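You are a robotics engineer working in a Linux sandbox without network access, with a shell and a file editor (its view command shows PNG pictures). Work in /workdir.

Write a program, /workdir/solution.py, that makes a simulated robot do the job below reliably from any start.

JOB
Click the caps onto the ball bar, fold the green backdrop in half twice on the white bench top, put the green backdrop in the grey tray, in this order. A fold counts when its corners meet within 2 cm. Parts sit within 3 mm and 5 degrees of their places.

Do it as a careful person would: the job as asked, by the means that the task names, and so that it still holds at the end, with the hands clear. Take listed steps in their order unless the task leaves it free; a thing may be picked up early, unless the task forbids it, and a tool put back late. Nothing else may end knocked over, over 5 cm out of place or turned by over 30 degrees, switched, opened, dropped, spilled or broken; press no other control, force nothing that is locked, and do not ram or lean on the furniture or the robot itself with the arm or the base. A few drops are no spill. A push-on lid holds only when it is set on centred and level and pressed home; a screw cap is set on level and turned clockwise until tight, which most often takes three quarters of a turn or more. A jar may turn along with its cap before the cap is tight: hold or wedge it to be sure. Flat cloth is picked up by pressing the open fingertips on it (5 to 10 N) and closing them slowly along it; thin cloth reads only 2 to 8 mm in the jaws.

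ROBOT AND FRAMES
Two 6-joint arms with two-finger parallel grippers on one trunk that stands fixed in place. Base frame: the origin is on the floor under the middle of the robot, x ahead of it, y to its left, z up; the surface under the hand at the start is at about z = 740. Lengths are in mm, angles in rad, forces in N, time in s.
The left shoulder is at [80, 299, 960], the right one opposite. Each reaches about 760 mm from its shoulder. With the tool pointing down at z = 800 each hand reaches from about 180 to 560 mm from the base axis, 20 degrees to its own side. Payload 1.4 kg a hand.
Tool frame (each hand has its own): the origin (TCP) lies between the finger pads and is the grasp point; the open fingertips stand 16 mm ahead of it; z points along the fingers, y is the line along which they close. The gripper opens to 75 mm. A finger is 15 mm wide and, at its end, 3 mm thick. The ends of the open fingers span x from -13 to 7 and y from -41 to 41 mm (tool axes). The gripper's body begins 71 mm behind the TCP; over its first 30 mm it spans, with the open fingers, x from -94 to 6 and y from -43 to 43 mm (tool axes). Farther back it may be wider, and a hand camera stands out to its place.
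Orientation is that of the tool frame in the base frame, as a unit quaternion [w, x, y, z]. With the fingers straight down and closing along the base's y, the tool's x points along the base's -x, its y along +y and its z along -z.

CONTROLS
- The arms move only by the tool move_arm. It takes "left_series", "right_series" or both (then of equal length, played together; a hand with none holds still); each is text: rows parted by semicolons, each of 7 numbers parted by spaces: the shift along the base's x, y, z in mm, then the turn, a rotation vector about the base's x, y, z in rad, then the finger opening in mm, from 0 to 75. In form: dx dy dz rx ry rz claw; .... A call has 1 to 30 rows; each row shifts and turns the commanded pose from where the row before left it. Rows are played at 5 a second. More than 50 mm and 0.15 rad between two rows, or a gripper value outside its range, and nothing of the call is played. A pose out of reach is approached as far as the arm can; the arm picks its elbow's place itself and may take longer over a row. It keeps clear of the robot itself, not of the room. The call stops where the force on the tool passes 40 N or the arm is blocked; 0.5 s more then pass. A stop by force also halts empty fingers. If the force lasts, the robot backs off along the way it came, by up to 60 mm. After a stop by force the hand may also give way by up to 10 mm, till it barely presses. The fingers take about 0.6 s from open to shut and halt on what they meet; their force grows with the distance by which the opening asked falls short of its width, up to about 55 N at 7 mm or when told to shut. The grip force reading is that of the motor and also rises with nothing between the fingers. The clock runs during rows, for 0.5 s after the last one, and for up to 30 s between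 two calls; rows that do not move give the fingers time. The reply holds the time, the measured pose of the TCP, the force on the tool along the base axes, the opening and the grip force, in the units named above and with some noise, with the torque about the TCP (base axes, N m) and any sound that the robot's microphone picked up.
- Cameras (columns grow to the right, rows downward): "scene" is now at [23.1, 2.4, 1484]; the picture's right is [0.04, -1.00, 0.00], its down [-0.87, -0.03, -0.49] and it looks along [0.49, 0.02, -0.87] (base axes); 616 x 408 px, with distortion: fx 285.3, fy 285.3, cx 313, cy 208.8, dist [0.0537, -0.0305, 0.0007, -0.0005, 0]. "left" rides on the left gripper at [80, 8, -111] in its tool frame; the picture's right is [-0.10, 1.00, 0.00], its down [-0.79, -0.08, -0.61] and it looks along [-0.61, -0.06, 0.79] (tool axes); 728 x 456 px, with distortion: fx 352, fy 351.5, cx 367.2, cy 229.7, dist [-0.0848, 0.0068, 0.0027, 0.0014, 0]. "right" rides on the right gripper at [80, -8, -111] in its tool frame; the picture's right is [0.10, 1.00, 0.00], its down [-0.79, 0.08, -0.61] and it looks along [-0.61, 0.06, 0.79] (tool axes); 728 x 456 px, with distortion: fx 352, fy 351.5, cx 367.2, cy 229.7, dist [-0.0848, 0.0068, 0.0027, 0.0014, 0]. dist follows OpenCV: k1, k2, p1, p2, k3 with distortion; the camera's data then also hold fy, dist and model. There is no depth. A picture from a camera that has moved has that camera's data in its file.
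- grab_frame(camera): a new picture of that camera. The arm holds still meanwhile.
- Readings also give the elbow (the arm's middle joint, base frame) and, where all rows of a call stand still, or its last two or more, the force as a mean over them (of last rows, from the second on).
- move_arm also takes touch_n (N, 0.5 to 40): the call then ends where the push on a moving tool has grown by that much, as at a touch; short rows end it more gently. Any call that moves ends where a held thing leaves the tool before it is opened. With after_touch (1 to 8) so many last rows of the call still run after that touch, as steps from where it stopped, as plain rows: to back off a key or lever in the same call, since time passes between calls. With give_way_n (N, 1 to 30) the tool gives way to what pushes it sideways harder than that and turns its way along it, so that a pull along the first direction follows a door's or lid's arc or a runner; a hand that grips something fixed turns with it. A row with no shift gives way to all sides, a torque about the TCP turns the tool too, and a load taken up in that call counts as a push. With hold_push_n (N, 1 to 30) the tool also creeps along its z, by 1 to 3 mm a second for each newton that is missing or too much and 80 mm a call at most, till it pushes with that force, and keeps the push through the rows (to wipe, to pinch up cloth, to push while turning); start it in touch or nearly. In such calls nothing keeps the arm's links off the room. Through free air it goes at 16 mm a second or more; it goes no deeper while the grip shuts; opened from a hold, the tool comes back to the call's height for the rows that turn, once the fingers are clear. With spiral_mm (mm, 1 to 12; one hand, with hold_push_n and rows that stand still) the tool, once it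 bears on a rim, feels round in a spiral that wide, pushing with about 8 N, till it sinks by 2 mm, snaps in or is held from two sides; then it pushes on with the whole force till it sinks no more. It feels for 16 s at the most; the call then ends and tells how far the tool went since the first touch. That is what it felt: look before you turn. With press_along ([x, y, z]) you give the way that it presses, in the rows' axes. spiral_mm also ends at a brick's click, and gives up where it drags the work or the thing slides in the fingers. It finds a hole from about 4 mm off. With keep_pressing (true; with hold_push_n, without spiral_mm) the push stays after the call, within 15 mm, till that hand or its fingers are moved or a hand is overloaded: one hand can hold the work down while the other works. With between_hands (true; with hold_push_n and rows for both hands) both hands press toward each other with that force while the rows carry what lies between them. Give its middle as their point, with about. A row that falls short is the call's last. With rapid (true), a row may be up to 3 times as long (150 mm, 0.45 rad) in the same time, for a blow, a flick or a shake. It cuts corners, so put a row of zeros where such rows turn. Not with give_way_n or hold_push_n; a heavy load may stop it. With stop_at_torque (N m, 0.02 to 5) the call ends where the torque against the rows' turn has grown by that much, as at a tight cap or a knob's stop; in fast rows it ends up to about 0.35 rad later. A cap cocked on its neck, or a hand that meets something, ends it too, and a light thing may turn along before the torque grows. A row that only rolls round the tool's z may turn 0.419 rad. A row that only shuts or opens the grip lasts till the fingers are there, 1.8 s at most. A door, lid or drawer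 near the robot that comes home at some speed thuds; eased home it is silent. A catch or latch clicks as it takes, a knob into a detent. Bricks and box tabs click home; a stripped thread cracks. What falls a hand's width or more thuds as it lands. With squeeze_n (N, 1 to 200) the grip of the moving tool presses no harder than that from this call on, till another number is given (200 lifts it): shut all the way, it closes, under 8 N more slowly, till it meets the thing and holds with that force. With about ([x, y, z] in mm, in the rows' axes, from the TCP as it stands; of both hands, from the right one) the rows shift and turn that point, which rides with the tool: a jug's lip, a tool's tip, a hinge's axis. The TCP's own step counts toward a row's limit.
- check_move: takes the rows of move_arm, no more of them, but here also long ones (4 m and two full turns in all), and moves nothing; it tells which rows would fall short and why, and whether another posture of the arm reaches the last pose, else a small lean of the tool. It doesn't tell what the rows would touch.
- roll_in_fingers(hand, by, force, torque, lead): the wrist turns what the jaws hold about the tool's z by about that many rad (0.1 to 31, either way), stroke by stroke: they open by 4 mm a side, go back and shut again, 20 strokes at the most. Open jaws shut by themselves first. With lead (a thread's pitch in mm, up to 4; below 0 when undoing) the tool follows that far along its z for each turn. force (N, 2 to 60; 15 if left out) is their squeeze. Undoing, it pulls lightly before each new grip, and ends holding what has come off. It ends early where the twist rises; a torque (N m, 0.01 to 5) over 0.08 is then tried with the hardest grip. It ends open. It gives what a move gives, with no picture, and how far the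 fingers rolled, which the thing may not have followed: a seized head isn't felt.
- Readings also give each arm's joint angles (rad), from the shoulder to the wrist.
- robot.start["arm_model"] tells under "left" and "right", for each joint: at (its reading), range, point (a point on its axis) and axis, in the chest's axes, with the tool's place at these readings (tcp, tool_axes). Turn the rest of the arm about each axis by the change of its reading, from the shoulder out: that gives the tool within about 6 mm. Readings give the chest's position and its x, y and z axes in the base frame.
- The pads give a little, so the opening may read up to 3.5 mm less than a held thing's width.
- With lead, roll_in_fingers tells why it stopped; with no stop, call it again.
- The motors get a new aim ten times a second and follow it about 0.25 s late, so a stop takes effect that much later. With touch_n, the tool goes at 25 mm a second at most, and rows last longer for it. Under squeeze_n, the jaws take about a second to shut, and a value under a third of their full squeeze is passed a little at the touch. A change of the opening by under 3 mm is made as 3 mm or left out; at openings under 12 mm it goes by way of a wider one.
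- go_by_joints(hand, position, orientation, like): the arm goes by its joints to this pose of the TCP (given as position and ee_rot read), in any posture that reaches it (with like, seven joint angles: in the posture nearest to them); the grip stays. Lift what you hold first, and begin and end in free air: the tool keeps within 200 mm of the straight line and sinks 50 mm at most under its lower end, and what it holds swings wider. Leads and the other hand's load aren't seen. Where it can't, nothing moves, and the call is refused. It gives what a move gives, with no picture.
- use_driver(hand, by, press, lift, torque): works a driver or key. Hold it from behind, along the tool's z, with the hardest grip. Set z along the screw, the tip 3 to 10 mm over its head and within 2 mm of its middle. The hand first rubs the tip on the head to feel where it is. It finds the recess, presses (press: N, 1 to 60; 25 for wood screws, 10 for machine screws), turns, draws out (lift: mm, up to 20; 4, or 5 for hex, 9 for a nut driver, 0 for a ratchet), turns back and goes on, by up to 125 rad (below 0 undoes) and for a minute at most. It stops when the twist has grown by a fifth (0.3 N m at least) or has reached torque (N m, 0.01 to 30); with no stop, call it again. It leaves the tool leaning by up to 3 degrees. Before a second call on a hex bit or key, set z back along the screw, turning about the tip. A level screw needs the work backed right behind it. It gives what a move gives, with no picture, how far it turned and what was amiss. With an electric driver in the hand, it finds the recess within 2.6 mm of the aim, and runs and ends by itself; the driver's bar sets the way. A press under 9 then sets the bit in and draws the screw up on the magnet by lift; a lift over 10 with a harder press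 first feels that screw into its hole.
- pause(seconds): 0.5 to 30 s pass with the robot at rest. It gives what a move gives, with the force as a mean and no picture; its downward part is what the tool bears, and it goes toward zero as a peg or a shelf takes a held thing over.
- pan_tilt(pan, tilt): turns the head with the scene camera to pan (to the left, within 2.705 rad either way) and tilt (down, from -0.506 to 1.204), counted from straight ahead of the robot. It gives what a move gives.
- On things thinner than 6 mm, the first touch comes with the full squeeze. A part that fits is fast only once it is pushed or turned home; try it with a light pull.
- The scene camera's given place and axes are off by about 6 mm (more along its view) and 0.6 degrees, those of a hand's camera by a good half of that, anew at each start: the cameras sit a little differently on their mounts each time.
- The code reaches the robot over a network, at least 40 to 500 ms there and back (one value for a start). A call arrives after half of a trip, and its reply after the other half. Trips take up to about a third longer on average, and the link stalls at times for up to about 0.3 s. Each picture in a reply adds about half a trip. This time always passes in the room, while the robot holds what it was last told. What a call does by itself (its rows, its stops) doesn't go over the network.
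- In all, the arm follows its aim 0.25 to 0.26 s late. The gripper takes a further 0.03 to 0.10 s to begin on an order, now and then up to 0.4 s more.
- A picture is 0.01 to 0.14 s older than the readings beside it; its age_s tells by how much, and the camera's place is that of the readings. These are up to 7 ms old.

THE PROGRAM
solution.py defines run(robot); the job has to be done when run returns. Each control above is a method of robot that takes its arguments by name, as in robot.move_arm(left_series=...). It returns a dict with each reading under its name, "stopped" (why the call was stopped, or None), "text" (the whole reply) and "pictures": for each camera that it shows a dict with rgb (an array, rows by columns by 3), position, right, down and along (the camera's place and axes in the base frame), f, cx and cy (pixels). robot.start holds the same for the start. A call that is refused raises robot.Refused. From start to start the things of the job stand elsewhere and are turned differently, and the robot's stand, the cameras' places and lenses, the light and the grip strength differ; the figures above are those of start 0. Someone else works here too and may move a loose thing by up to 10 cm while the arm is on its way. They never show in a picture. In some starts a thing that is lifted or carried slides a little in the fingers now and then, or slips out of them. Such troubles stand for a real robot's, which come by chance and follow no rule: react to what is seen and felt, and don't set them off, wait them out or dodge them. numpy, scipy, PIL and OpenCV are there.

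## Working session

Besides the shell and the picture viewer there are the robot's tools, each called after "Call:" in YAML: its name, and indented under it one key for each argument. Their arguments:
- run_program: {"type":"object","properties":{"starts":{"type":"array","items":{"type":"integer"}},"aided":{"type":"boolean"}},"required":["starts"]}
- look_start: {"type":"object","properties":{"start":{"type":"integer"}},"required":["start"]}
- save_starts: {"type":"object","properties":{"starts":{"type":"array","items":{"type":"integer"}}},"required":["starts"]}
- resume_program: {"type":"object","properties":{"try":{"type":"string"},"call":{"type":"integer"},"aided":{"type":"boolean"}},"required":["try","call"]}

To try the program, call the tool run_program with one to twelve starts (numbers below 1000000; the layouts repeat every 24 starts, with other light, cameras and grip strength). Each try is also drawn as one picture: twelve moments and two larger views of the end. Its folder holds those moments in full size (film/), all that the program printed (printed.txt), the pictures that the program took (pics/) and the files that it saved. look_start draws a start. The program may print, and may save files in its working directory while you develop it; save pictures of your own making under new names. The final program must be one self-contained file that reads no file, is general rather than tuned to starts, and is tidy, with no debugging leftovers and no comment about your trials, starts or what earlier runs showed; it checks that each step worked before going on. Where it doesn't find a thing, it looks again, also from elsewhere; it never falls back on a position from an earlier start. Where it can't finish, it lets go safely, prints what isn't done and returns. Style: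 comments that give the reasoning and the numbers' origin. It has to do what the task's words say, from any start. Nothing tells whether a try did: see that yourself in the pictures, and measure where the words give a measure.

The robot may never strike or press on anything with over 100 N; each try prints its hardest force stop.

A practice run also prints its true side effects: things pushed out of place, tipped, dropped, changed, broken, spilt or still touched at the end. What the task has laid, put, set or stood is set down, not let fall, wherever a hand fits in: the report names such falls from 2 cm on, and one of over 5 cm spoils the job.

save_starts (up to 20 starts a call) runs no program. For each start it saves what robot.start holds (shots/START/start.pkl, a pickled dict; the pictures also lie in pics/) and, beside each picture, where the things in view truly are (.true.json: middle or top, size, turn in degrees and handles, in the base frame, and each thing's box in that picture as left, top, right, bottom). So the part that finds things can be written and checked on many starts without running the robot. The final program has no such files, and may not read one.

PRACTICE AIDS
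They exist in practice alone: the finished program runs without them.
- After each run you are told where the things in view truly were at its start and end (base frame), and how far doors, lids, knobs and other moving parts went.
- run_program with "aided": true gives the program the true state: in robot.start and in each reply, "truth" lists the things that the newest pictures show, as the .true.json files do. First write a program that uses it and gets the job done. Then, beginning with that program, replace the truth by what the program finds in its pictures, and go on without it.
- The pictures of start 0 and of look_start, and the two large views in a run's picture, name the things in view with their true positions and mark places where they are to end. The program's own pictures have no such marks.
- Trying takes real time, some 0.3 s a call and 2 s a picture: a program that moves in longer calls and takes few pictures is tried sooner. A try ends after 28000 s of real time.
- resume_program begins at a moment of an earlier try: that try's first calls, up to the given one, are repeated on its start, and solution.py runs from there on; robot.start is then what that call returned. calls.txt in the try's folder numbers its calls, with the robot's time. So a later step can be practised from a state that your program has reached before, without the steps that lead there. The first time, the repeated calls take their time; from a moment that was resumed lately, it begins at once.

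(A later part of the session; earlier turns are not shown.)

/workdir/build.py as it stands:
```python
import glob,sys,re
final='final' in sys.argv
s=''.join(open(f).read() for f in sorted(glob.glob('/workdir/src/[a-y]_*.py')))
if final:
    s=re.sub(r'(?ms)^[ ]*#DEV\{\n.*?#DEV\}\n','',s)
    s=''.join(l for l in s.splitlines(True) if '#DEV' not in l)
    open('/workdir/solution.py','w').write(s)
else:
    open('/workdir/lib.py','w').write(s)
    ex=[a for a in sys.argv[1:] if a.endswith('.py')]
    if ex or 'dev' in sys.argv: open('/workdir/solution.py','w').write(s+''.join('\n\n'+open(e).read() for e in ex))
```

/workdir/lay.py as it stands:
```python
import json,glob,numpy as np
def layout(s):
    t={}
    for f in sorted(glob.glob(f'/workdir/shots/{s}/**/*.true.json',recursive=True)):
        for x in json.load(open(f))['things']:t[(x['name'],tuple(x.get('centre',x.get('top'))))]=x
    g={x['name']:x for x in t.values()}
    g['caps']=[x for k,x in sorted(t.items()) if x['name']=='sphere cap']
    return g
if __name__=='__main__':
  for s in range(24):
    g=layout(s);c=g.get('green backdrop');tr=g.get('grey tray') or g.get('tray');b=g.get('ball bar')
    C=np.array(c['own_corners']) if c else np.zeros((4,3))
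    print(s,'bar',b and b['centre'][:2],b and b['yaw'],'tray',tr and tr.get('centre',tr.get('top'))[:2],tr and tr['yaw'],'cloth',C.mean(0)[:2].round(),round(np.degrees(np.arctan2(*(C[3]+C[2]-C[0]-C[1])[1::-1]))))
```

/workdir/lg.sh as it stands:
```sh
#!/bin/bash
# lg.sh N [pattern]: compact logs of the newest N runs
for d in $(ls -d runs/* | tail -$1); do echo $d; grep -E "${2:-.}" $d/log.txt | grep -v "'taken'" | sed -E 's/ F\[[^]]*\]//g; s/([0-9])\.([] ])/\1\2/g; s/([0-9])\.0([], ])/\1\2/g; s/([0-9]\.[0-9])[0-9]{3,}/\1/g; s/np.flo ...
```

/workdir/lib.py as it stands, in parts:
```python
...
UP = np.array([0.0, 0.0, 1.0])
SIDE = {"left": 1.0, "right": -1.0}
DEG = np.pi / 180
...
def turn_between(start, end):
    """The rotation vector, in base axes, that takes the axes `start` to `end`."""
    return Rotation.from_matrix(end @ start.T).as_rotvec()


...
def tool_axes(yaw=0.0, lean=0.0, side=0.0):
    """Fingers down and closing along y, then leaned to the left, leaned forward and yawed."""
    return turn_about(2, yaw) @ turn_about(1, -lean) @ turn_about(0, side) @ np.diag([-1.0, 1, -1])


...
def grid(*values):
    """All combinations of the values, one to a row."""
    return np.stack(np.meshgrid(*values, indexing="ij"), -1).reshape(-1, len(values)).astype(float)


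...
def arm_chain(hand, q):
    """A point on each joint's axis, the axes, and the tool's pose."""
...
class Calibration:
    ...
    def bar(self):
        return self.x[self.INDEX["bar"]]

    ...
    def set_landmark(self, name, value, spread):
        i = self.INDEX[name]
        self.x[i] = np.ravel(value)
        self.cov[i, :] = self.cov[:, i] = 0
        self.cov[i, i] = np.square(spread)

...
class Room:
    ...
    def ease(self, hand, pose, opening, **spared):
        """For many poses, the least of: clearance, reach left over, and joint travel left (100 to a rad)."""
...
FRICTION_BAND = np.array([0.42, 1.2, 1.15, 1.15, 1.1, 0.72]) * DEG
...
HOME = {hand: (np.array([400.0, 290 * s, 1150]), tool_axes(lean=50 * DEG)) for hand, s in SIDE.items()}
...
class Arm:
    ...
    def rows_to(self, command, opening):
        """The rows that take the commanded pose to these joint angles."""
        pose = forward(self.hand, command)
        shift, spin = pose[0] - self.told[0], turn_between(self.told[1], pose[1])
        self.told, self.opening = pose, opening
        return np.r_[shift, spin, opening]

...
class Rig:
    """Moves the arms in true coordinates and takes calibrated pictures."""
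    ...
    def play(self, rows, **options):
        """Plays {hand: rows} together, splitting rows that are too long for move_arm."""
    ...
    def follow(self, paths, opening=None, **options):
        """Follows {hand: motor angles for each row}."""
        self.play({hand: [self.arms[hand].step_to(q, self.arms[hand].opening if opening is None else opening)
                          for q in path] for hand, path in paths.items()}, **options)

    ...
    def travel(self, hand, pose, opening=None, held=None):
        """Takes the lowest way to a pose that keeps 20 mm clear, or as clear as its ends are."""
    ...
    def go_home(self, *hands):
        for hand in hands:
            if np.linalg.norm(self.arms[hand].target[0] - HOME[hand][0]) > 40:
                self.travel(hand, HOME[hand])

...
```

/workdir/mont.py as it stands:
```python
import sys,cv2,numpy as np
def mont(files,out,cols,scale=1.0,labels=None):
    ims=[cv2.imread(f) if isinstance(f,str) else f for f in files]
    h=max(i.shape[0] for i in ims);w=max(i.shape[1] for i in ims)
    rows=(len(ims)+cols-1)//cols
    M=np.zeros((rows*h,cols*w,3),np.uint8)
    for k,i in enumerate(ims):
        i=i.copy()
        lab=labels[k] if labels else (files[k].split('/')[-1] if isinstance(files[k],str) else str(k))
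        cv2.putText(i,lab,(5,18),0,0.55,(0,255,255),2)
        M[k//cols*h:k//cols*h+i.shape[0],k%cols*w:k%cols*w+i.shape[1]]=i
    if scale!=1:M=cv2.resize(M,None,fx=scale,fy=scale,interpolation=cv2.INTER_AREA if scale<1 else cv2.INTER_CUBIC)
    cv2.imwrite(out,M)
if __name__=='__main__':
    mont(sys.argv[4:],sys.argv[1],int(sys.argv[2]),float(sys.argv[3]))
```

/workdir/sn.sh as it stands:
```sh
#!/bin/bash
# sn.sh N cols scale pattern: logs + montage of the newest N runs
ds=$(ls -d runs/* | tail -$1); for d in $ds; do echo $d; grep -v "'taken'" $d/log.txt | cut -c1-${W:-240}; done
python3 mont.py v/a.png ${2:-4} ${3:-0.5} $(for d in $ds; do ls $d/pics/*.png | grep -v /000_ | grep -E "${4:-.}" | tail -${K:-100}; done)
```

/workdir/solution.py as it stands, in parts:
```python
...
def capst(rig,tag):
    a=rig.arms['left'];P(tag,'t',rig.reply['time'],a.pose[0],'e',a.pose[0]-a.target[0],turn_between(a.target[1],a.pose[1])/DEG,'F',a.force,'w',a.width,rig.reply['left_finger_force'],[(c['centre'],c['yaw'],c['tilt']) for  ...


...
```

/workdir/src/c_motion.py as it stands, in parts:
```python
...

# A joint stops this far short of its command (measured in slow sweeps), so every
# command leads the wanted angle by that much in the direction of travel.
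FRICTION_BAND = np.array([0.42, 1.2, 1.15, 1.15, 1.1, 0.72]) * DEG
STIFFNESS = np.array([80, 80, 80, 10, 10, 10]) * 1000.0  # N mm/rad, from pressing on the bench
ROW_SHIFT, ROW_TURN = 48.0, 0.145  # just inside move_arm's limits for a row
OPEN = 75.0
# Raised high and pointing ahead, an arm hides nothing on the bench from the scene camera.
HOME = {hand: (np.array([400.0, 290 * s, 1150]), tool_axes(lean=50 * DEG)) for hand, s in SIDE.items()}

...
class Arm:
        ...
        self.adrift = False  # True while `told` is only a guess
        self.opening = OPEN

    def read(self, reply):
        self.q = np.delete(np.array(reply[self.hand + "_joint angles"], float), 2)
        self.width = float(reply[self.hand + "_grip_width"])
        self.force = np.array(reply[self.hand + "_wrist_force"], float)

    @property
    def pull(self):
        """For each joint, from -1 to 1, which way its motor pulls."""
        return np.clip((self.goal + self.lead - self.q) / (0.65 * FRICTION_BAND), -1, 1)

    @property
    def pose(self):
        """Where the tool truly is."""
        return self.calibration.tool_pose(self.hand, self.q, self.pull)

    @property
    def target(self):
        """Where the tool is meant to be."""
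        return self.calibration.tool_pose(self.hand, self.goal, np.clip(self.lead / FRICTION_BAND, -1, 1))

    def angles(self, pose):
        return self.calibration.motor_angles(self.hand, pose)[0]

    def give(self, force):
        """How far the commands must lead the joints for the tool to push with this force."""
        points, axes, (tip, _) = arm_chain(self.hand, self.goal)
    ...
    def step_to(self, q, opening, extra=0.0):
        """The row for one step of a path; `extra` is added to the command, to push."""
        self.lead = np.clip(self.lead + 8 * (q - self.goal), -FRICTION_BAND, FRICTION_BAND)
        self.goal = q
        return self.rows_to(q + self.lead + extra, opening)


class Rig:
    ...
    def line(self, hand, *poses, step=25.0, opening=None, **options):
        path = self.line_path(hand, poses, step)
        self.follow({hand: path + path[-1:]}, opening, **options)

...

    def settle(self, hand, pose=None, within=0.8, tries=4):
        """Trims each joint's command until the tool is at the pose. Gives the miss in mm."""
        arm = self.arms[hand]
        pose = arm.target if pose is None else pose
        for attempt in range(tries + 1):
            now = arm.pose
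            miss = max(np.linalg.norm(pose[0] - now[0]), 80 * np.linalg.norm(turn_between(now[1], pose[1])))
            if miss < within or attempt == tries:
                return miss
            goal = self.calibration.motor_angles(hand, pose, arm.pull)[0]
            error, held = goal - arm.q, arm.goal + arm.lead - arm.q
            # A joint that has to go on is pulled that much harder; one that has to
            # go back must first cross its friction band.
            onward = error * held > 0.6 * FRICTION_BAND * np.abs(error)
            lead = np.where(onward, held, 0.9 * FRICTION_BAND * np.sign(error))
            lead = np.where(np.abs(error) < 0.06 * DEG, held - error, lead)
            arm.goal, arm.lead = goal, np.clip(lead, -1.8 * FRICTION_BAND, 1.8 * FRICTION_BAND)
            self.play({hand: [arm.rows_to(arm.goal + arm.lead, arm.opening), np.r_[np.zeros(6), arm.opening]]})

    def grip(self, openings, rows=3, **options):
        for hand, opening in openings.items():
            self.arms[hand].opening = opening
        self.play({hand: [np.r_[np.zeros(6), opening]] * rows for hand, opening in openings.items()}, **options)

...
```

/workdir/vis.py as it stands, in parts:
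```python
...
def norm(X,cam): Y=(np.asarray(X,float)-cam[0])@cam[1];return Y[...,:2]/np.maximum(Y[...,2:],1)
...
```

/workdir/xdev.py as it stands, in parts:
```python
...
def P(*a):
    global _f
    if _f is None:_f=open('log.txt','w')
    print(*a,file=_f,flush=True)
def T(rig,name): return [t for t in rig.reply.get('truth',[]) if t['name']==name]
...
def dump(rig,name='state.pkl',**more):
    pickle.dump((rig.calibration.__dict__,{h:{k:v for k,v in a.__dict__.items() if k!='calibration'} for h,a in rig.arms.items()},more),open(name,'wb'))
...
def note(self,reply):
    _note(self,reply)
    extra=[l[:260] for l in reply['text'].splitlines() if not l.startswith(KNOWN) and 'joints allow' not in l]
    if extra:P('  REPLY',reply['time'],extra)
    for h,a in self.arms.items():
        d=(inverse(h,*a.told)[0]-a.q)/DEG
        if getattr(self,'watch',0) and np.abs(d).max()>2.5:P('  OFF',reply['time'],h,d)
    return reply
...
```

```bash
cd /workdir; sed -i "s/\[(c\['centre'\],c\['yaw'\],c\['tilt'\]) for c in T(rig,'sphere cap')\]/[(c['centre'],c['yaw'],c['tilt']) for c in T(rig,'sphere cap') if np.linalg.norm((c['centre']-a.pose[0])[:2])<45]/" xdev.py; W=330 ./sn.sh 1 4 0.55
```

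```text
runs/075_start0
[(array([281., 362., 759.]), array([ 0.81,  0.59, -0.  ])), (array([361., 394., 759.]), array([ 0.98, -0.19, -0.  ])), (array([476., 379., 759.]), array([ 0.86, -0.52, -0.  ])), (array([653., 451., 759.]), array([-0.86,  0.52, -0.  ]))]
8.201788556743494 [-50.   8.   5.]
above t 56.7 [343.48 393.09 817.54] e [-6.28 -1.99 -5.41] [-0.56  1.37  0.13] F [ 1.  -1.8  3.9] w 56.1 0.0 [([653.0, 451.0, 759.0], -31.0, 90), ([361.0, 394.0, 759.0], 169.0, 90), ([281.0, 362.0, 759.0], -144.0, 90), ([476.0, 379.0, 759.0], 149.0, 90)]
at t 62.9 [345.5  394.76 760.5 ] e [-2.89 -2.16 -1.07] [-0.1   0.37 -0.15] F [ 2.1  2.6 -3.6] w 56.1 0.1 [([653.0, 451.0, 759.0], -31.0, 90), ([361.0, 388.0, 759.0], -100.0, 90), ([281.0, 362.0, 759.0], -144.0, 90), ([476.0, 379.0, 759.0], 149.0, 90)]
shut t 64.8 [344.23 394.47 759.85] e [-4.16 -2.44 -1.72] [-0.11  0.61 -0.09] F [ 3.3  1.7 -0.4] w 36.4 21.2 [([653.0, 451.0, 759.0], -31.0, 90), ([361.0, 387.0, 759.0], -100.0, 90), ([281.0, 362.0, 759.0], -144.0, 90), ([476.0, 379.0, 759.0], 149.0, 90)]
up t 66.3 [351.51 397.96 770.58] e [ 1.37  0.8  -0.09] [-0.08  0.09  0.04] F [-0.2 -0.4 -6.6] w 36.4 21.1 [([653.0, 451.0, 759.0], -31.0, 90), ([367.0, 390.0, 769.0], -103.0, 90), ([281.0, 362.0, 759.0], -144.0, 90), ([476.0, 379.0, 759.0], 149.0, 90)]
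up t 67.6 [351.13 397.8  782.55] e [ 0.98  0.63 -0.14] [0.03 0.09 0.05] F [-0.8  0.2 -5.6] w 36.4 21.1 [([653.0, 451.0, 759.0], -31.0, 90), ([366.0, 389.0, 781.0], -103.0, 90), ([281.0, 362.0, 759.0], -144.0, 90), ([476.0, 379.0, 759.0], 149.0, 90)]
up t 69.1 [351.72 398.1  802.58] e [ 1.53  0.91 -0.12] [ 0.09 -0.03  0.05] F [-1.1  0.6 -5.4] w 36.4 21.6 [([653.0, 451.0, 759.0], -31.0, 90), ([367.0, 390.0, 801.0], -103.0, 91), ([281.0, 362.0, 759.0], -144.0, 90), ([476.0, 379.0, 759.0], 149.0, 90)]
up t 70.6 [350.97 397.72 822.12] e [ 0.76  0.51 -0.59] [ 0.09 -0.04  0.05] F [-0.7  0.7 -5.4] w 36.4 21.2 [([653.0, 451.0, 759.0], -31.0, 90), ([366.0, 389.0, 820.0], -104.0, 91), ([281.0, 362.0, 759.0], -144.0, 90), ([476.0, 379.0, 759.0], 149.0, 90)]
over t 80.6 [343.68 290.05 852.9 ] e [-3.95  4.43 -0.5 ] [0.64 0.87 0.3 ] F [ 3.9 -3.2 -3.1] w 36.4 20.5 [([653.0, 451.0, 759.0], -31.0, 90), ([353.0, 287.0, 846.0], -90.0, 2), ([281.0, 362.0, 759.0], -144.0, 90), ([476.0, 379.0, 759.0], 149.0, 90)]
45 t 82.3 [345.22 289.06 840.12] e [-3.14  3.88  0.66] [0.46 0.33 0.4 ] F [ 0.7 -0.7  3.2] w 36.4 21.3 [([653.0, 451.0, 759.0], -31.0, 90), ([355.0, 286.0, 833.0], -90.0, 2), ([281.0, 362.0, 759.0], -144.0, 90), ([476.0, 379.0, 759.0], 149.0, 90)]
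35 t 83.7 [344.41 289.46 829.8 ] e [-3.98  4.3   0.33] [0.57 0.56 0.4 ] F [-1.7  0.5  3.3] w 36.4 21.3 [([653.0, 451.0, 759.0], -31.0, 90), ([355.0, 287.0, 823.0], -90.0, 2), ([281.0, 362.0, 759.0], -144.0, 90), ([476.0, 379.0, 759.0], 149.0, 90)]
25 t 85.2 [343.08 291.24 825.57] e [-5.38  6.12  6.09] [1.37 1.56 0.04] F [-3.2 -0.2  3.6] w 36.4 21.3 [([653.0, 451.0, 759.0], -31.0, 90), ([352.0, 289.0, 818.0], -90.0, 3), ([281.0, 362.0, 759.0], -144.0, 90), ([476.0, 379.0, 759.0], 149.0, 90)]
15 t 86.5 [341.15 292.13 814.92] e [-7.46  7.08  5.43] [1.75 2.15 0.11] F [-6.9  2.5  4. ] w 36.4 21.2 [([653.0, 451.0, 759.0], -31.0, 90), ([350.0, 290.0, 808.0], -90.0, 3), ([281.0, 362.0, 759.0], -144.0, 90), ([476.0, 379.0, 759.0], 149.0, 90)]
8 t 87.8 [341.34 292.03 810.4 ] e [-7.41  7.06  7.89] [1.96 2.57 0.11] F [-6.6  3.5  3.8] w 36.4 20.9 [([653.0, 451.0, 759.0], -31.0, 90), ([350.0, 290.0, 803.0], -90.0, 4), ([281.0, 362.0, 759.0], -144.0, 90), ([476.0, 379.0, 759.0], 149.0, 90)]
3 t 89.0 [341.06 292.17 809.1 ] e [-7.7   7.21 11.59] [2.03 2.72 0.11] F [-6.5  1.   4.2] w 36.4 21.0 [([653.0, 451.0, 759.0], -31.0, 90), ([350.0, 290.0, 802.0], -90.0, 4), ([281.0, 362.0, 759.0], -144.0, 90), ([476.0, 379.0, 759.0], 149.0, 90)]
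0 t 90.1 [340.6  292.09 805.27] e [-8.17  7.12 10.77] [1.99 2.86 0.2 ] F [-6.4  2.1  5. ] w 36.4 21.4 [([653.0, 451.0, 759.0], -31.0, 90), ([350.0, 290.0, 798.0], -90.0, 4), ([281.0, 362.0, 759.0], -144.0, 90), ([476.0, 379.0, 759.0], 149.0, 90)]
F5 t 91.0 [340.58 291.1  795.65] e [-8.19  6.13  1.14] [1.43 2.45 0.47] F [-8.3  3.6  6.5] w 36.4 21.5 [([653.0, 451.0, 759.0], -31.0, 90), ([349.0, 290.0, 789.0], -90.0, 4), ([281.0, 362.0, 759.0], -144.0, 90), ([476.0, 379.0, 759.0], 149.0, 90)]
F10 t 91.8 [340.54 290.88 790.1 ] e [-8.23  5.91 -4.4 ] [0.33 1.87 1.45] F [-4.4  3.3  8.6] w 36.4 21.2 [([653.0, 451.0, 759.0], -31.0, 90), ([349.0, 290.0, 785.0], -89.0, 3), ([281.0, 362.0, 759.0], -144.0, 90), ([476.0, 379.0, 759.0], 149.0, 90)]
F15 t 92.5 [339.88 291.7  787.32] e [-8.89  6.74 -7.19] [0.18 1.71 1.84] F [-7.3  4.  14.9] w 36.4 20.9 [([653.0, 451.0, 759.0], -31.0, 90), ([349.0, 290.0, 784.0], -89.0, 3), ([281.0, 362.0, 759.0], -144.0, 90), ([476.0, 379.0, 759.0], 149.0, 90)]
  REPLY 93.3 ['heard: snap']
F20 t 93.3 [339.89 291.68 785.41] e [-8.88  6.71 -9.09] [0.05 1.19 2.27] F [-7.3  4.  18.2] w 36.4 21.2 [([653.0, 451.0, 759.0], -31.0, 90), ([349.0, 290.0, 783.0], -89.0, 2), ([281.0, 362.0, 759.0], -144.0, 90), ([476.0, 379.0, 759.0], 149.0, 90)]
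F25 t 94.1 [339.89 291.16 784.02] e [ -8.88   6.2  -10.48] [-0.07  0.68  2.6 ] F [-6.4  4.5 22.4] w 36.4 22.9 [([653.0, 451.0, 759.0], -31.0, 90), ([349.0, 290.0, 783.0], -88.0, 1), ([281.0, 362.0, 759.0], -144.0, 90), ([476.0, 379.0, 759.0], 149.0, 90)]
F30 t 94.8 [340.06 286.82 767.89] e [ -8.71   1.85 -26.62] [-2.12 -0.98  3.86] F [-5.4  1.5 21.5] w 36.7 22.4 [([653.0, 451.0, 759.0], -31.0, 90), ([348.0, 289.0, 783.0], -88.0, 0), ([281.0, 362.0, 759.0], -144.0, 90), ([476.0, 379.0, 759.0], 149.0, 90)]
open t 97.3 [348.2  290.72 777.23] e [ -0.57   5.76 -17.28] [-0.12 -0.96  1.37] F [-1.4  0.7 -1.5] w 56.4 0.1 [([653.0, 451.0, 759.0], -31.0, 90), ([350.0, 288.0, 783.0], -88.0, 0), ([281.0, 362.0, 759.0], -144.0, 90), ([476.0, 379.0, 759.0], 149.0, 90)]
end t 98.8 [349.99 287.57 861.61] e [ 1.11  2.66 -1.03] [ 0.13 -0.6   0.76] F [ 0.2 -1.  -3.6] w 56.4 0.1 [([653.0, 451.0, 759.0], -31.0, 90), ([350.0, 288.0, 783.0], -88.0, 0), ([281.0, 362.0, 759.0], -144.0, 90), ([476.0, 379.0, 759.0], 149.0, 90)]
```

View /workdir/v/a.png

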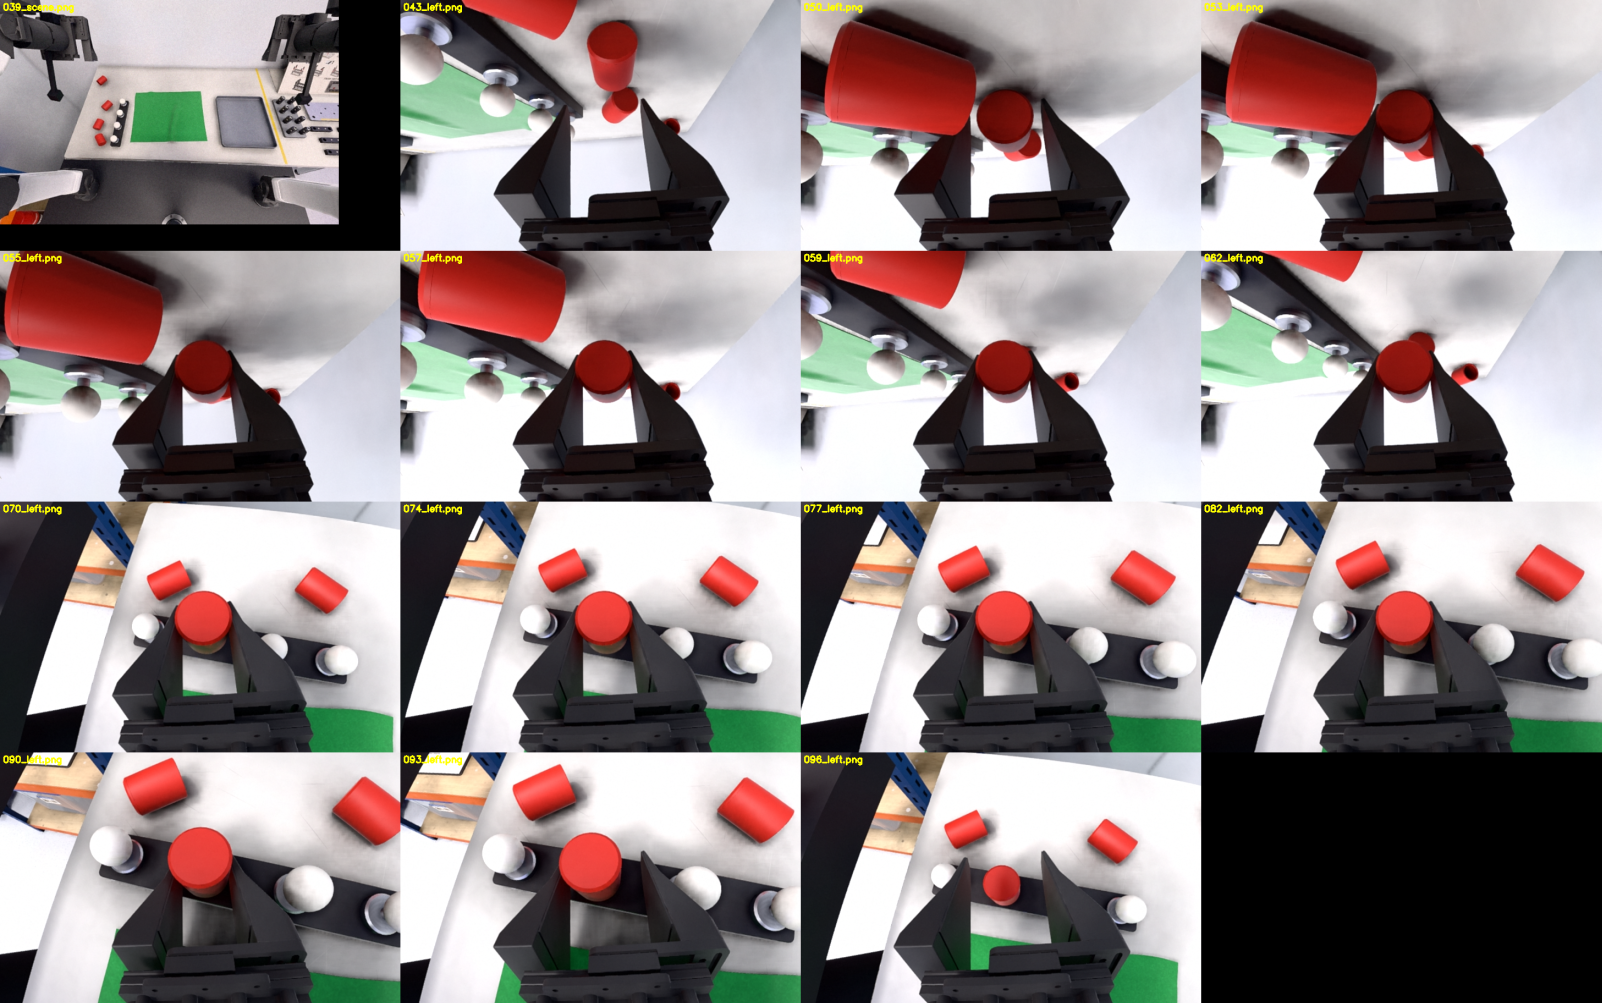

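```bash
cd /workdir
cat > x37.py <<'E'
def run(robot):
    rig=Rig(robot);cal=rig.calibration;room=rig.room;bar=np.array(T(rig,'ball bar')[0]['centre']);cal.set_landmark('bar',[bar[0],bar[1],0],[.5,.5,.003])
    rig.go_home('right','left');rng=np.random.default_rng(int(bar[0]+bar[1]));out=[]
    for h in SIDE:
        a=rig.arms[h];n=0
        while n<40:
            p=np.array([rng.uniform(250,750),SIDE[h]*rng.uniform(-50,500),rng.uniform(880,960)]);R=tool_axes(rng.uniform(-130,130)*DEG,rng.uniform(-55,60)*DEG,rng.uniform(-20,20)*DEG)
            if room.ease(h,(p[None],R[None]),75)[0]<20:continue
            try:rig.travel(h,(p,R))
            except Stopped as e:P('stop',e);continue
            n+=1;rig.note(robot.pause(seconds=.5));out.append((h,a.goal,a.lead,a.q,a.force))
            d=rng.choice([-1,1],6)*.05;rig.follow({h:[a.goal+d*t for t in(.25,.5,.75,1,1,1)]});out.append((h,a.goal,a.lead,a.q,a.force))
        rig.go_home(h)
    pickle.dump(out,open('data.pkl','wb'))
E
python3 build.py xdev.py x37.py
```

```text
(no output)
```

Call:
run_program:
  starts: [0,8,18]
  aided: true

```text
start 0: the program ran to its end; ended at 585 s after 335 calls; force stops 0; side effects: none; picture: runs/076_start0/film.png
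truly, at the start (base frame, mm): sphere cap middle [653.0, 451.0, 759.0], turned -31.0 degrees; sphere cap middle [361.0, 394.0, 759.0], turned 169.0 degrees; sphere cap middle [281.0, 362.0, 759.0], turned -144.0 degrees; sphere cap middle [476.0, 379.0, 759.0], turned 149.0 degrees; green backdrop middle [440.0, 44.0, 741.0], its own corners [[278.0, 225.0, 741.0], [296.0, -154.0, 741.0], [604.0, -137.0, 741.0], [582.0, 241.0, 742.0]], 98% lying open; white bench top top [498.0, -295.0, 740.0], turned -90.0 degrees; tray top [412.0, -342.0, 744.0], turned -90.0 degrees; ball bar middle [383.0, 290.0, 771.0], turned -90.0 degrees; grey tray middle [412.0, -342.0, 752.0], turned -90.0 degrees
truly, at the end (base frame, mm): sphere cap middle [653.0, 451.0, 759.0], turned -31.0 degrees; sphere cap middle [361.0, 394.0, 759.0], turned 169.0 degrees; sphere cap middle [281.0, 362.0, 759.0], turned -144.0 degrees; sphere cap middle [476.0, 379.0, 759.0], turned 149.0 degrees; green backdrop middle [440.0, 44.0, 741.0], its own corners [[278.0, 225.0, 741.0], [296.0, -154.0, 741.0], [604.0, -137.0, 741.0], [582.0, 241.0, 742.0]], 98% lying open; white bench top top [498.0, -295.0, 740.0], turned -90.0 degrees; tray top [412.0, -342.0, 744.0], turned -90.0 degrees; ball bar middle [383.0, 290.0, 771.0], turned -90.0 degrees; grey tray middle [412.0, -342.0, 752.0], turned -90.0 degrees

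start 8: the program ran to its end; ended at 694 s after 335 calls; force stops 0; side effects: none; picture: runs/076_start8/film.png
truly, at the start (base frame, mm): sphere cap middle [396.0, 356.0, 759.0], turned -61.0 degrees; sphere cap middle [517.0, 349.0, 759.0], turned 155.0 degrees; sphere cap middle [564.0, 278.0, 759.0], turned 156.0 degrees; sphere cap middle [723.0, 272.0, 759.0], turned 1.0 degrees; green backdrop middle [544.0, -51.0, 741.0], its own corners [[375.0, 124.0, 741.0], [408.0, -254.0, 741.0], [714.0, -226.0, 741.0], [679.0, 150.0, 742.0]], 99% lying open; white bench top top [648.0, -395.0, 740.0], turned -90.0 degrees; tray top [537.0, -461.0, 744.0], turned -85.0 degrees; ball bar middle [533.0, 190.0, 771.0], turned -90.0 degrees
truly, at the end (base frame, mm): sphere cap middle [396.0, 356.0, 759.0], turned -61.0 degrees; sphere cap middle [517.0, 349.0, 759.0], turned 155.0 degrees; sphere cap middle [564.0, 278.0, 759.0], turned 156.0 degrees; sphere cap middle [723.0, 272.0, 759.0], turned 1.0 degrees; green backdrop middle [544.0, -51.0, 741.0], its own corners [[375.0, 124.0, 741.0], [408.0, -254.0, 741.0], [714.0, -226.0, 741.0], [679.0, 150.0, 742.0]], 99% lying open; white bench top top [648.0, -395.0, 740.0], turned -90.0 degrees; tray top [537.0, -461.0, 744.0], turned -85.0 degrees; red reject bin middle [110.0, 561.0, 1010.0], turned 0.0 degrees; ball bar middle [533.0, 190.0, 771.0], turned -90.0 degrees

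start 18: the program ran to its end; ended at 593 s after 335 calls; force stops 0; side effects: none; picture: runs/076_start18/film.png
truly, at the start (base frame, mm): sphere cap middle [361.0, 476.0, 759.0], turned -163.0 degrees; sphere cap middle [566.0, 517.0, 759.0], turned -25.0 degrees; sphere cap middle [460.0, 465.0, 759.0], turned -28.0 degrees; sphere cap middle [412.0, 550.0, 759.0], turned -141.0 degrees; green backdrop middle [544.0, 105.0, 741.0], its own corners [[374.0, 279.0, 741.0], [409.0, -99.0, 741.0], [715.0, -69.0, 741.0], [677.0, 307.0, 742.0]], 99% lying open; white bench top top [598.0, -195.0, 740.0], turned -90.0 degrees; tray top [554.0, -236.0, 744.0], turned -95.0 degrees; ball bar middle [483.0, 390.0, 771.0], turned -90.0 degrees
truly, at the end (base frame, mm): sphere cap middle [361.0, 476.0, 759.0], turned -163.0 degrees; sphere cap middle [566.0, 517.0, 759.0], turned -25.0 degrees; sphere cap middle [460.0, 465.0, 759.0], turned -28.0 degrees; sphere cap middle [412.0, 550.0, 759.0], turned -141.0 degrees; green backdrop middle [544.0, 105.0, 741.0], its own corners [[374.0, 279.0, 741.0], [409.0, -99.0, 741.0], [715.0, -69.0, 741.0], [677.0, 307.0, 742.0]], 99% lying open; white bench top top [598.0, -195.0, 740.0], turned -90.0 degrees; tray top [554.0, -236.0, 744.0], turned -95.0 degrees; ball bar middle [483.0, 390.0, 771.0], turned -90.0 degrees; hexagon post middle [451.0, -446.0, 776.0], turned -90.0 degrees; hexagon post middle [509.0, -446.0, 776.0], turned -90.0 degrees
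```

```bash
cd /workdir; cat runs/076*/log.txt | cut -c1-200 | sort | uniq -c | head; cat > t20.py <<'E'
from lib import *
import pickle
np.set_printoptions(precision=2,suppress=True,linewidth=190)
def grav(h,q):
    P,A,(t,R)=arm_chain(h,q);w=P[4]
    cs=[(P[1]+P[2])/2,(P[2]+P[3])/2,w+R@[0,0,80],w+R@[60,0,80]];first=[1,2,5,5]
    return np.array([[np.cross(A[j],c-P[j])@-UP/1000*(j<=f) for j in range(6)] for c,f in zip(cs,first)]).T
for s in(0,8,18):
  D=pickle.load(open(f'runs/076_start{s}/data.pkl','rb'))
  for h in SIDE:
    d=[x for x in D if x[0]==h];G=np.array([grav(h,x[3]) for x in d]);lead=np.array([x[2] for x in d]);y=np.array([x[1]+x[2]-x[3] for x in d])/DEG;sg=lead/FRICTION_BAND
    print(s,h,'err rms travel',((y-lead/DEG)[::2]).std(0),'slow',((y-lead/DEG)[1::2]).std(0))
    for j in range(6):
        k=slice(1,None,2);g=G[k,j,2+(j==5)]*10;X=np.c_[sg[k,j],np.ones(len(g)),g,sg[k,j]*np.abs(g)];c=np.linalg.lstsq(X,y[k,j],rcond=None)[0]
        if j:print('  j',j,c,'g rms %.2f'%g.std(),'res %.2f'%(X@c-y[k,j]).std())
E
python3 build.py; python3 t20.py
```

```text
0 left err rms travel [0.34 0.41 0.49 0.37 0.22 0.22] slow [0.22 0.49 0.52 0.35 0.18 0.23]
  j 1 [ 0.06  0.07 -0.11  0.39] g rms 0.90 res 0.25
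  j 2 [ 1.13 -1.18  0.46 -0.05] g rms 0.43 res 0.45
  j 3 [ 1.18 -0.08 -0.4   0.26] g rms 0.40 res 0.27
  j 4 [ 1.06 -0.02 -0.08  0.24] g rms 0.30 res 0.17
  j 5 [ 0.69 -0.17 -0.07  0.28] g rms 0.11 res 0.23
0 right err rms travel [0.18 0.34 0.33 0.31 0.2  0.24] slow [0.1  0.43 0.36 0.32 0.2  0.23]
  j 1 [ 0.56 -0.03 -0.07  0.26] g rms 0.80 res 0.20
  j 2 [ 0.79 -0.57  0.22  0.08] g rms 0.54 res 0.30
  j 3 [ 1.19 -0.11 -0.22  0.23] g rms 0.48 res 0.25
  j 4 [ 0.86 -0.04 -0.08  0.34] g rms 0.33 res 0.11
  j 5 [ 0.88 -0.03  0.1   0.31] g rms 0.11 res 0.14
8 left err rms travel [0.26 0.49 0.45 0.43 0.18 0.27] slow [0.19 0.53 0.34 0.39 0.17 0.19]
  j 1 [ 0.44 -0.42  0.04  0.29] g rms 0.97 res 0.25
  j 2 [ 0.32  0.4  -0.25  0.24] g rms 0.52 res 0.28
  j 3 [ 1.36  0.24 -0.03  0.11] g rms 0.48 res 0.29
  j 4 [1.01 0.06 0.02 0.16] g rms 0.30 res 0.16
  j 5 [ 0.69  0.02 -0.21 -0.03] g rms 0.10 res 0.19
8 right err rms travel [0.31 0.43 0.55 0.41 0.12 0.29] slow [0.16 0.38 0.48 0.34 0.15 0.28]
  j 1 [ 0.47 -0.34  0.11  0.26] g rms 0.95 res 0.23
  j 2 [ 0.29  0.58 -0.41  0.28] g rms 0.47 res 0.43
  j 3 [ 0.98 -0.02  0.31  0.23] g rms 0.42 res 0.29
  j 4 [0.97 0.04 0.15 0.56] g rms 0.33 res 0.13
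  j 5 [ 0.88 -0.06 -0.27  0.16] g rms 0.11 res 0.22
18 left err rms travel [0.28 0.41 0.43 0.3  0.16 0.28] slow [0.18 0.48 0.44 0.38 0.18 0.24]
  j 1 [-0.02 -0.15 -0.03  0.39] g rms 1.03 res 0.25
  j 2 [ 0.19 -0.   -0.04  0.29] g rms 0.51 res 0.40
  j 3 [ 0.98  0.07 -0.1   0.07] g rms 0.44 res 0.35
  j 4 [ 1.05 -0.06 -0.11  0.02] g rms 0.31 res 0.17
  j 5 [0.74 0.07 0.4  0.51] g rms 0.09 res 0.23
18 right err rms travel [0.31 0.42 0.58 0.6  0.2  0.25] slow [0.19 0.41 0.44 0.29 0.2  0.22]
  j 1 [-0.07  0.09 -0.07  0.4 ] g rms 0.70 res 0.26
  j 2 [ 0.13 -0.62  0.06  0.28] g rms 0.42 res 0.35
  j 3 [ 1.17  0.2  -0.06  0.08] g rms 0.42 res 0.29
  j 4 [ 1.06 -0.07 -0.03  0.15] g rms 0.32 res 0.19
  j 5 [ 0.61 -0.03 -0.61  0.71] g rms 0.11 res 0.20cat: 'runs/076*/log.txt': No such file or directory
```

```bash
cd /workdir; cat > x38.py <<'E'
def run(robot):
    rig=Rig(robot);cal=rig.calibration;room=rig.room;bar=np.array(T(rig,'ball bar')[0]['centre']);cal.set_landmark('bar',[bar[0],bar[1],0],[.5,.5,.003])
    rig.go_home('right');h='left';a=rig.arms[h];out=[]
    for p,R in[((400,250,900),tool_axes(90*DEG,-45*DEG)),((600,300,880),tool_axes(10*DEG,40*DEG))]:
        rig.travel(h,(np.array(p,float),R));q0=a.goal;P('pose',q0/DEG)
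        for d in [0,.3,.6,.9,1.2,1.5,1.8,1.8,1.8,1.2,.6,0,-.3,-.6,-.9,-1.2,-1.5,-1.8,-1.8,1.8,-1.8,1.8,-1.8,1.5,-1.5]:
            c=q0+d*FRICTION_BAND;rig.play({h:[a.rows_to(c,75),np.r_[np.zeros(6),75]]});P('%4.1f'%d,(a.q-q0)/DEG,(c-a.q)/DEG)
E
python3 build.py xdev.py x38.py; sed -i 's/^def layout/import sys\ndef layout/' lay.py
```

```text
(no output)
```

Call:
run_program:
  starts: [0]
  aided: true

```text
start 0: the program ran to its end; ended at 64 s after 56 calls; force stops 0; side effects: none; picture: runs/077_start0/film.png
truly, at the start (base frame, mm): sphere cap middle [653.0, 451.0, 759.0], turned -31.0 degrees; sphere cap middle [361.0, 394.0, 759.0], turned 169.0 degrees; sphere cap middle [281.0, 362.0, 759.0], turned -144.0 degrees; sphere cap middle [476.0, 379.0, 759.0], turned 149.0 degrees; green backdrop middle [440.0, 44.0, 741.0], its own corners [[278.0, 225.0, 741.0], [296.0, -154.0, 741.0], [604.0, -137.0, 741.0], [582.0, 241.0, 742.0]], 98% lying open; white bench top top [498.0, -295.0, 740.0], turned -90.0 degrees; tray top [412.0, -342.0, 744.0], turned -90.0 degrees; ball bar middle [383.0, 290.0, 771.0], turned -90.0 degrees; grey tray middle [412.0, -342.0, 752.0], turned -90.0 degrees
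truly, at the end (base frame, mm): sphere cap middle [653.0, 451.0, 759.0], turned -31.0 degrees; sphere cap middle [361.0, 394.0, 759.0], turned 169.0 degrees; sphere cap middle [281.0, 362.0, 759.0], turned -144.0 degrees; sphere cap middle [476.0, 379.0, 759.0], turned 149.0 degrees; green backdrop middle [440.0, 44.0, 741.0], its own corners [[278.0, 225.0, 741.0], [296.0, -154.0, 741.0], [604.0, -137.0, 741.0], [582.0, 241.0, 742.0]], 98% lying open; white bench top top [498.0, -295.0, 740.0], turned -90.0 degrees; tray top [412.0, -342.0, 744.0], turned -90.0 degrees; ball bar middle [383.0, 290.0, 771.0], turned -90.0 degrees; grey tray middle [412.0, -342.0, 752.0], turned -90.0 degrees; hexagon post middle [409.0, -546.0, 776.0], turned -90.0 degrees
```

```bash
cd /workdir; ./lg.sh 1
```

```text
runs/077_start0
pose [-16.19 31.17 103.12 61.29 47.23 67.68]
 0 [ 0.09 0.06 -0.1 -0.21 -0.02 -0.07] [-0.09 -0.06 0.1 0.21 0.02 0.07]
 0.3 [ 0.2 0.06 -0.05 -0.27 0.1 0.04] [-0.08 0.3 0.39 0.61 0.23 0.17]
 0.6 [ 0.2 0.06 -0.05 -0.27 0.1 0.04] [0.05 0.66 0.74 0.96 0.56 0.39]
 0.9 [ 0.26 0.11 0.3 -0.21 0.1 0.04] [0.12 0.97 0.74 1.25 0.89 0.6 ]
 1.2 [0.26 0.11 0.76 0.02 0.1 0.04] [0.24 1.33 0.62 1.36 1.22 0.82]
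 1.5 [0.37 0.34 1.39 0.13 0.56 0.45] [0.26 1.46 0.34 1.59 1.09 0.63]
 1.8 [0.37 0.92 1.67 0.59 0.67 0.62] [0.38 1.24 0.4 1.48 1.31 0.68]
 1.8 [0.37 0.92 1.67 0.99 0.96 0.62] [0.38 1.24 0.4 1.08 1.02 0.68]
 1.8 [0.37 0.92 1.67 0.99 0.96 0.62] [0.38 1.24 0.4 1.08 1.02 0.68]
 1.2 [0.37 0.92 1.67 0.99 0.96 0.5 ] [ 0.13 0.52 -0.29 0.39 0.36 0.36]
 0.6 [0.26 0.86 1.56 0.99 0.9 0.5 ] [-0.01 -0.14 -0.87 -0.3 -0.24 -0.07]
 0 [0.09 0.74 1.27 1.11 0.9 0.45] [-0.09 -0.74 -1.27 -1.11 -0.9 -0.45]
-0.3 [0.09 0.74 0.59 0.93 0.78 0.45] [-0.21 -1.1 -0.93 -1.28 -1.11 -0.66]
-0.6 [-0.03 0.74 0.18 0.7 0.5 -0.07] [-0.23 -1.46 -0.87 -1.39 -1.16 -0.36]
-0.9 [-0.03 0.34 0.18 -0.27 0.27 -0.07] [-0.35 -1.42 -1.22 -0.77 -1.26 -0.58]
-1.2 [-0.08 0.34 -0.1 -0.27 -0.3 -0.07] [-0.42 -1.78 -1.28 -1.11 -1.02 -0.79]
-1.5 [-0.08 -0.06 -0.62 -0.5 -0.53 -0.47] [-0.55 -1.74 -1.11 -1.23 -1.12 -0.61]
-1.8 [-0.31 -0.74 -0.73 -1.07 -0.93 -0.47] [-0.44 -1.42 -1.34 -1 -1.05 -0.82]
-1.8 [-0.31 -0.74 -0.73 -1.19 -0.93 -0.47] [-0.44 -1.42 -1.34 -0.88 -1.05 -0.82]
 1.8 [0.49 0.92 1.79 0.3 0.78 0.62] [0.27 1.24 0.28 1.77 1.2 0.68]
-1.8 [-0.31 -0.74 -0.9 -1.19 -1.05 -0.36] [-0.44 -1.42 -1.17 -0.88 -0.93 -0.94]
 1.8 [0.26 1.15 1.56 0.59 0.78 0.45] [0.5 1.01 0.51 1.48 1.2 0.85]
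-1.8 [-0.48 -0.74 -1.02 -0.9 -1.05 -0.7 ] [-0.27 -1.42 -1.05 -1.17 -0.93 -0.6 ]
 1.5 [0.26 0.52 1.1 0.42 0.5 0.22] [0.37 1.28 0.62 1.31 1.15 0.86]
-1.5 [-0.31 -0.06 -0.73 -0.5 -0.7 -0.36] [-0.32 -1.74 -0.99 -1.23 -0.95 -0.72]
pose [ 1.56 37.51 83.92 19.14 97.4 8.9 ]
 0 [ 0.05 -0.04 0.36 0.45 0.12 -0.08] [-0.05 0.04 -0.36 -0.45 -0.12 0.08]
 0.3 [ 0.05 -0.04 0.48 0.45 0.12 -0.02] [ 0.08 0.4 -0.13 -0.11 0.21 0.24]
 0.6 [ 0.05 -0.04 0.48 0.34 0.12 -0.02] [0.2 0.76 0.21 0.35 0.54 0.45]
 0.9 [ 0.16 0.07 0.48 0.34 0.18 -0.02] [0.21 1.01 0.56 0.7 0.81 0.67]
 1.2 [0.16 0.07 0.71 0.45 0.18 0.21] [0.34 1.37 0.67 0.93 1.14 0.66]
 1.5 [0.22 0.36 1.11 0.85 0.58 0.38] [0.41 1.44 0.62 0.87 1.07 0.7 ]
 1.8 [0.45 0.7 1.11 1.08 1.21 0.61] [0.31 1.46 0.96 0.99 0.77 0.69]
 1.8 [0.45 0.7 1.11 1.08 1.21 0.72] [0.31 1.46 0.96 0.99 0.77 0.57]
 1.8 [0.45 0.7 1.11 1.08 1.21 0.72] [0.31 1.46 0.96 0.99 0.77 0.57]
 1.2 [0.33 0.59 1.11 1.08 1.09 0.61] [0.17 0.85 0.27 0.3 0.23 0.25]
 0.6 [0.22 0.59 1.11 1.08 0.98 0.61] [ 0.03 0.13 -0.42 -0.39 -0.32 -0.18]
 0 [0.16 0.47 0.99 1.08 0.92 0.49] [-0.16 -0.47 -0.99 -1.08 -0.92 -0.49]
-0.3 [0.16 0.47 0.88 1.08 0.92 0.38] [-0.29 -0.83 -1.22 -1.43 -1.25 -0.6 ]
-0.6 [0.05 0.47 0.08 0.97 0.52 0.38] [-0.3 -1.19 -0.77 -1.66 -1.18 -0.81]
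-0.9 [ 0.05 0.36 -0.09 0.34 -0.22 -0.08] [-0.43 -1.44 -0.94 -1.37 -0.77 -0.57]
-1.2 [-0.07 0.36 -0.21 0.34 -0.4 -0.31] [-0.44 -1.8 -1.17 -1.72 -0.92 -0.56]
-1.5 [-0.35 0.3 -0.32 -0.12 -0.91 -0.42] [-0.28 -2.1 -1.4 -1.6 -0.74 -0.66]
-1.8 [-0.35 -0.21 -0.61 -0.92 -1.03 -0.59] [-0.4 -1.95 -1.46 -1.15 -0.95 -0.7 ]
-1.8 [-0.35 -0.21 -0.61 -0.92 -1.03 -0.71] [-0.4 -1.95 -1.46 -1.15 -0.95 -0.59]
 1.8 [0.45 0.87 1.11 0.97 0.92 0.49] [0.31 1.29 0.96 1.1 1.06 0.8 ]
-1.8 [-0.24 -0.21 -0.84 -0.64 -0.8 -0.31] [-0.52 -1.95 -1.23 -1.43 -1.18 -0.99]
 1.8 [0.33 0.59 1.4 0.68 0.81 0.72] [0.42 1.57 0.67 1.39 1.17 0.57]
-1.8 [-0.18 -0.33 -0.5 -0.87 -0.68 -0.31] [-0.58 -1.83 -1.57 -1.2 -1.3 -0.99]
 1.5 [0.33 0.3 1.11 0.28 0.58 0.32] [0.3 1.5 0.62 1.45 1.07 0.76]
-1.5 [-0.07 -0.04 -0.44 -0.52 -0.4 -0.31] [-0.56 -1.76 -1.29 -1.2 -1.25 -0.77]
```

```bash
cd /workdir; python3 - <<'E'
s=open('/workdir/src/c_motion.py').read()
a=s.index('# A joint stops this far');b=s.index('STIFFNESS =')
s=s[:a]+s[b:]
s=s.replace('''    @property
    def pull(self):''','''    @property
    def band(self):
        """How far short of its command each joint stops, as measured in slow sweeps.

        Every command leads the wanted angle by that much. At the shoulder and the elbow,
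        the friction grows with the lever of the hand's weight.
        """
        points, _, (tip, _) = arm_chain(self.hand, self.goal)
        shoulder, elbow = np.linalg.norm(((points[4] + tip) / 2 - points[1:3])[:, :2], axis=1)
        return np.array([0.4, 0.25 + 0.0032 * shoulder, 0.35 + 0.0022 * elbow, 1.2, 1.05, 0.72]) * DEG

    @property
    def pull(self):''')
s=s.replace("(0.65 * FRICTION_BAND)","(0.5 * self.band)").replace("self.lead / FRICTION_BAND","self.lead / self.band")
s=s.replace('''        self.lead = np.clip(self.lead + 8 * (q - self.goal), -FRICTION_BAND, FRICTION_BAND)
''','''        band = self.band
        self.lead = np.clip(self.lead + 8 * (q - self.goal), -band, band)
''')
a=s.index('    def settle(self');b=s.index('    def grip(self')
s=s[:a]+'''    def settle(self, hand, pose=None, within=1.5, tries=8):
        """Trims the joints' commands until the tool is at the pose. Gives the miss in mm.

        A joint that is set moving stops again some 0.2 degrees off by chance, so each try
        moves only the set of joints that promises to leave the smallest miss.
        """
        arm = self.arms[hand]
        pose = arm.target if pose is None else pose
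        urge = np.zeros(6)  # extra lead for joints that did not budge
        for attempt in range(tries + 1):
            now = arm.pose
            miss = np.r_[pose[0] - now[0], TURN_WEIGHT * turn_between(now[1], pose[1])]
            if np.linalg.norm(miss) < within or attempt == tries:
                return np.linalg.norm(miss)
            points, axes, (tip, _) = arm_chain(hand, arm.q)
            effect = np.c_[np.cross(axes, tip - points), TURN_WEIGHT * axes].T
            choices = [(chosen, np.linalg.lstsq(effect * chosen, miss, rcond=None)[0]) for chosen in grid(*[(0, 1)] * 6)[1:]]
            chosen, step = min(choices, key=lambda c: np.sum((miss - effect @ c[1]) ** 2) + np.sum((0.15 * DEG * effect * c[0]) ** 2))
            before, held, way = arm.q, arm.goal + arm.lead - arm.q, np.sign(step)
            lead = way * np.maximum(held * way, 0.8 * arm.band) + urge * (held * way > 0) * way
            # The joints left alone get some slack, or they might jump on later.
            slack = np.clip(held, -0.6 * arm.band, 0.6 * arm.band)
            arm.goal, arm.lead = arm.q + step, np.clip(np.where(chosen, lead, slack), -2 * arm.band, 2 * arm.band)
            self.play({hand: [arm.rows_to(arm.goal + arm.lead, arm.opening), np.r_[np.zeros(6), arm.opening]]})
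            urge = 0.1 * arm.band * (chosen * (np.abs(arm.q - before) < 0.04 * DEG))
            self.misses = getattr(self, "misses", []) + [np.linalg.norm(miss)]  #DEV

'''+s[b:]
s=s.replace('''OPEN = 75.0
''','''OPEN = 75.0
TURN_WEIGHT = 70.0  # mm of miss that a turn of 1 rad counts as
''')
open('/workdir/src/c_motion.py','w').write(s)
E
grep -n FRICTION src/*.py xdev.py; cat > x37.py <<'E'
def run(robot):
    rig=Rig(robot);cal=rig.calibration;room=rig.room;bar=np.array(T(rig,'ball bar')[0]['centre']);cal.set_landmark('bar',[bar[0],bar[1],0],[.5,.5,.003])
    rig.go_home('right','left');rng=np.random.default_rng(int(bar[0]+bar[1]));out=[]
    for h in SIDE:
        a=rig.arms[h];n=0
        while n<10:
            p=np.array([rng.uniform(250,750),SIDE[h]*rng.uniform(-50,500),rng.uniform(850,900)]);R=tool_axes(rng.uniform(-130,130)*DEG,rng.uniform(-55,60)*DEG,rng.uniform(-20,20)*DEG)
            if room.ease(h,(p[None],R[None]),75)[0]<20:continue
            try:rig.travel(h,(p,R))
            except Stopped as e:P('stop',e);continue
            n+=1;rig.misses=[];m=rig.settle(h,(p,R),within=1.2);e=a.pose[0]-p;rig.line(h,(p-12*UP,R),step=4);P(p.round(),np.r_[rig.misses,m],e,'then',a.pose[0]-p+12*UP)
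        rig.go_home(h)
E
python3 build.py xdev.py x37.py
```

```text
(no output)
```

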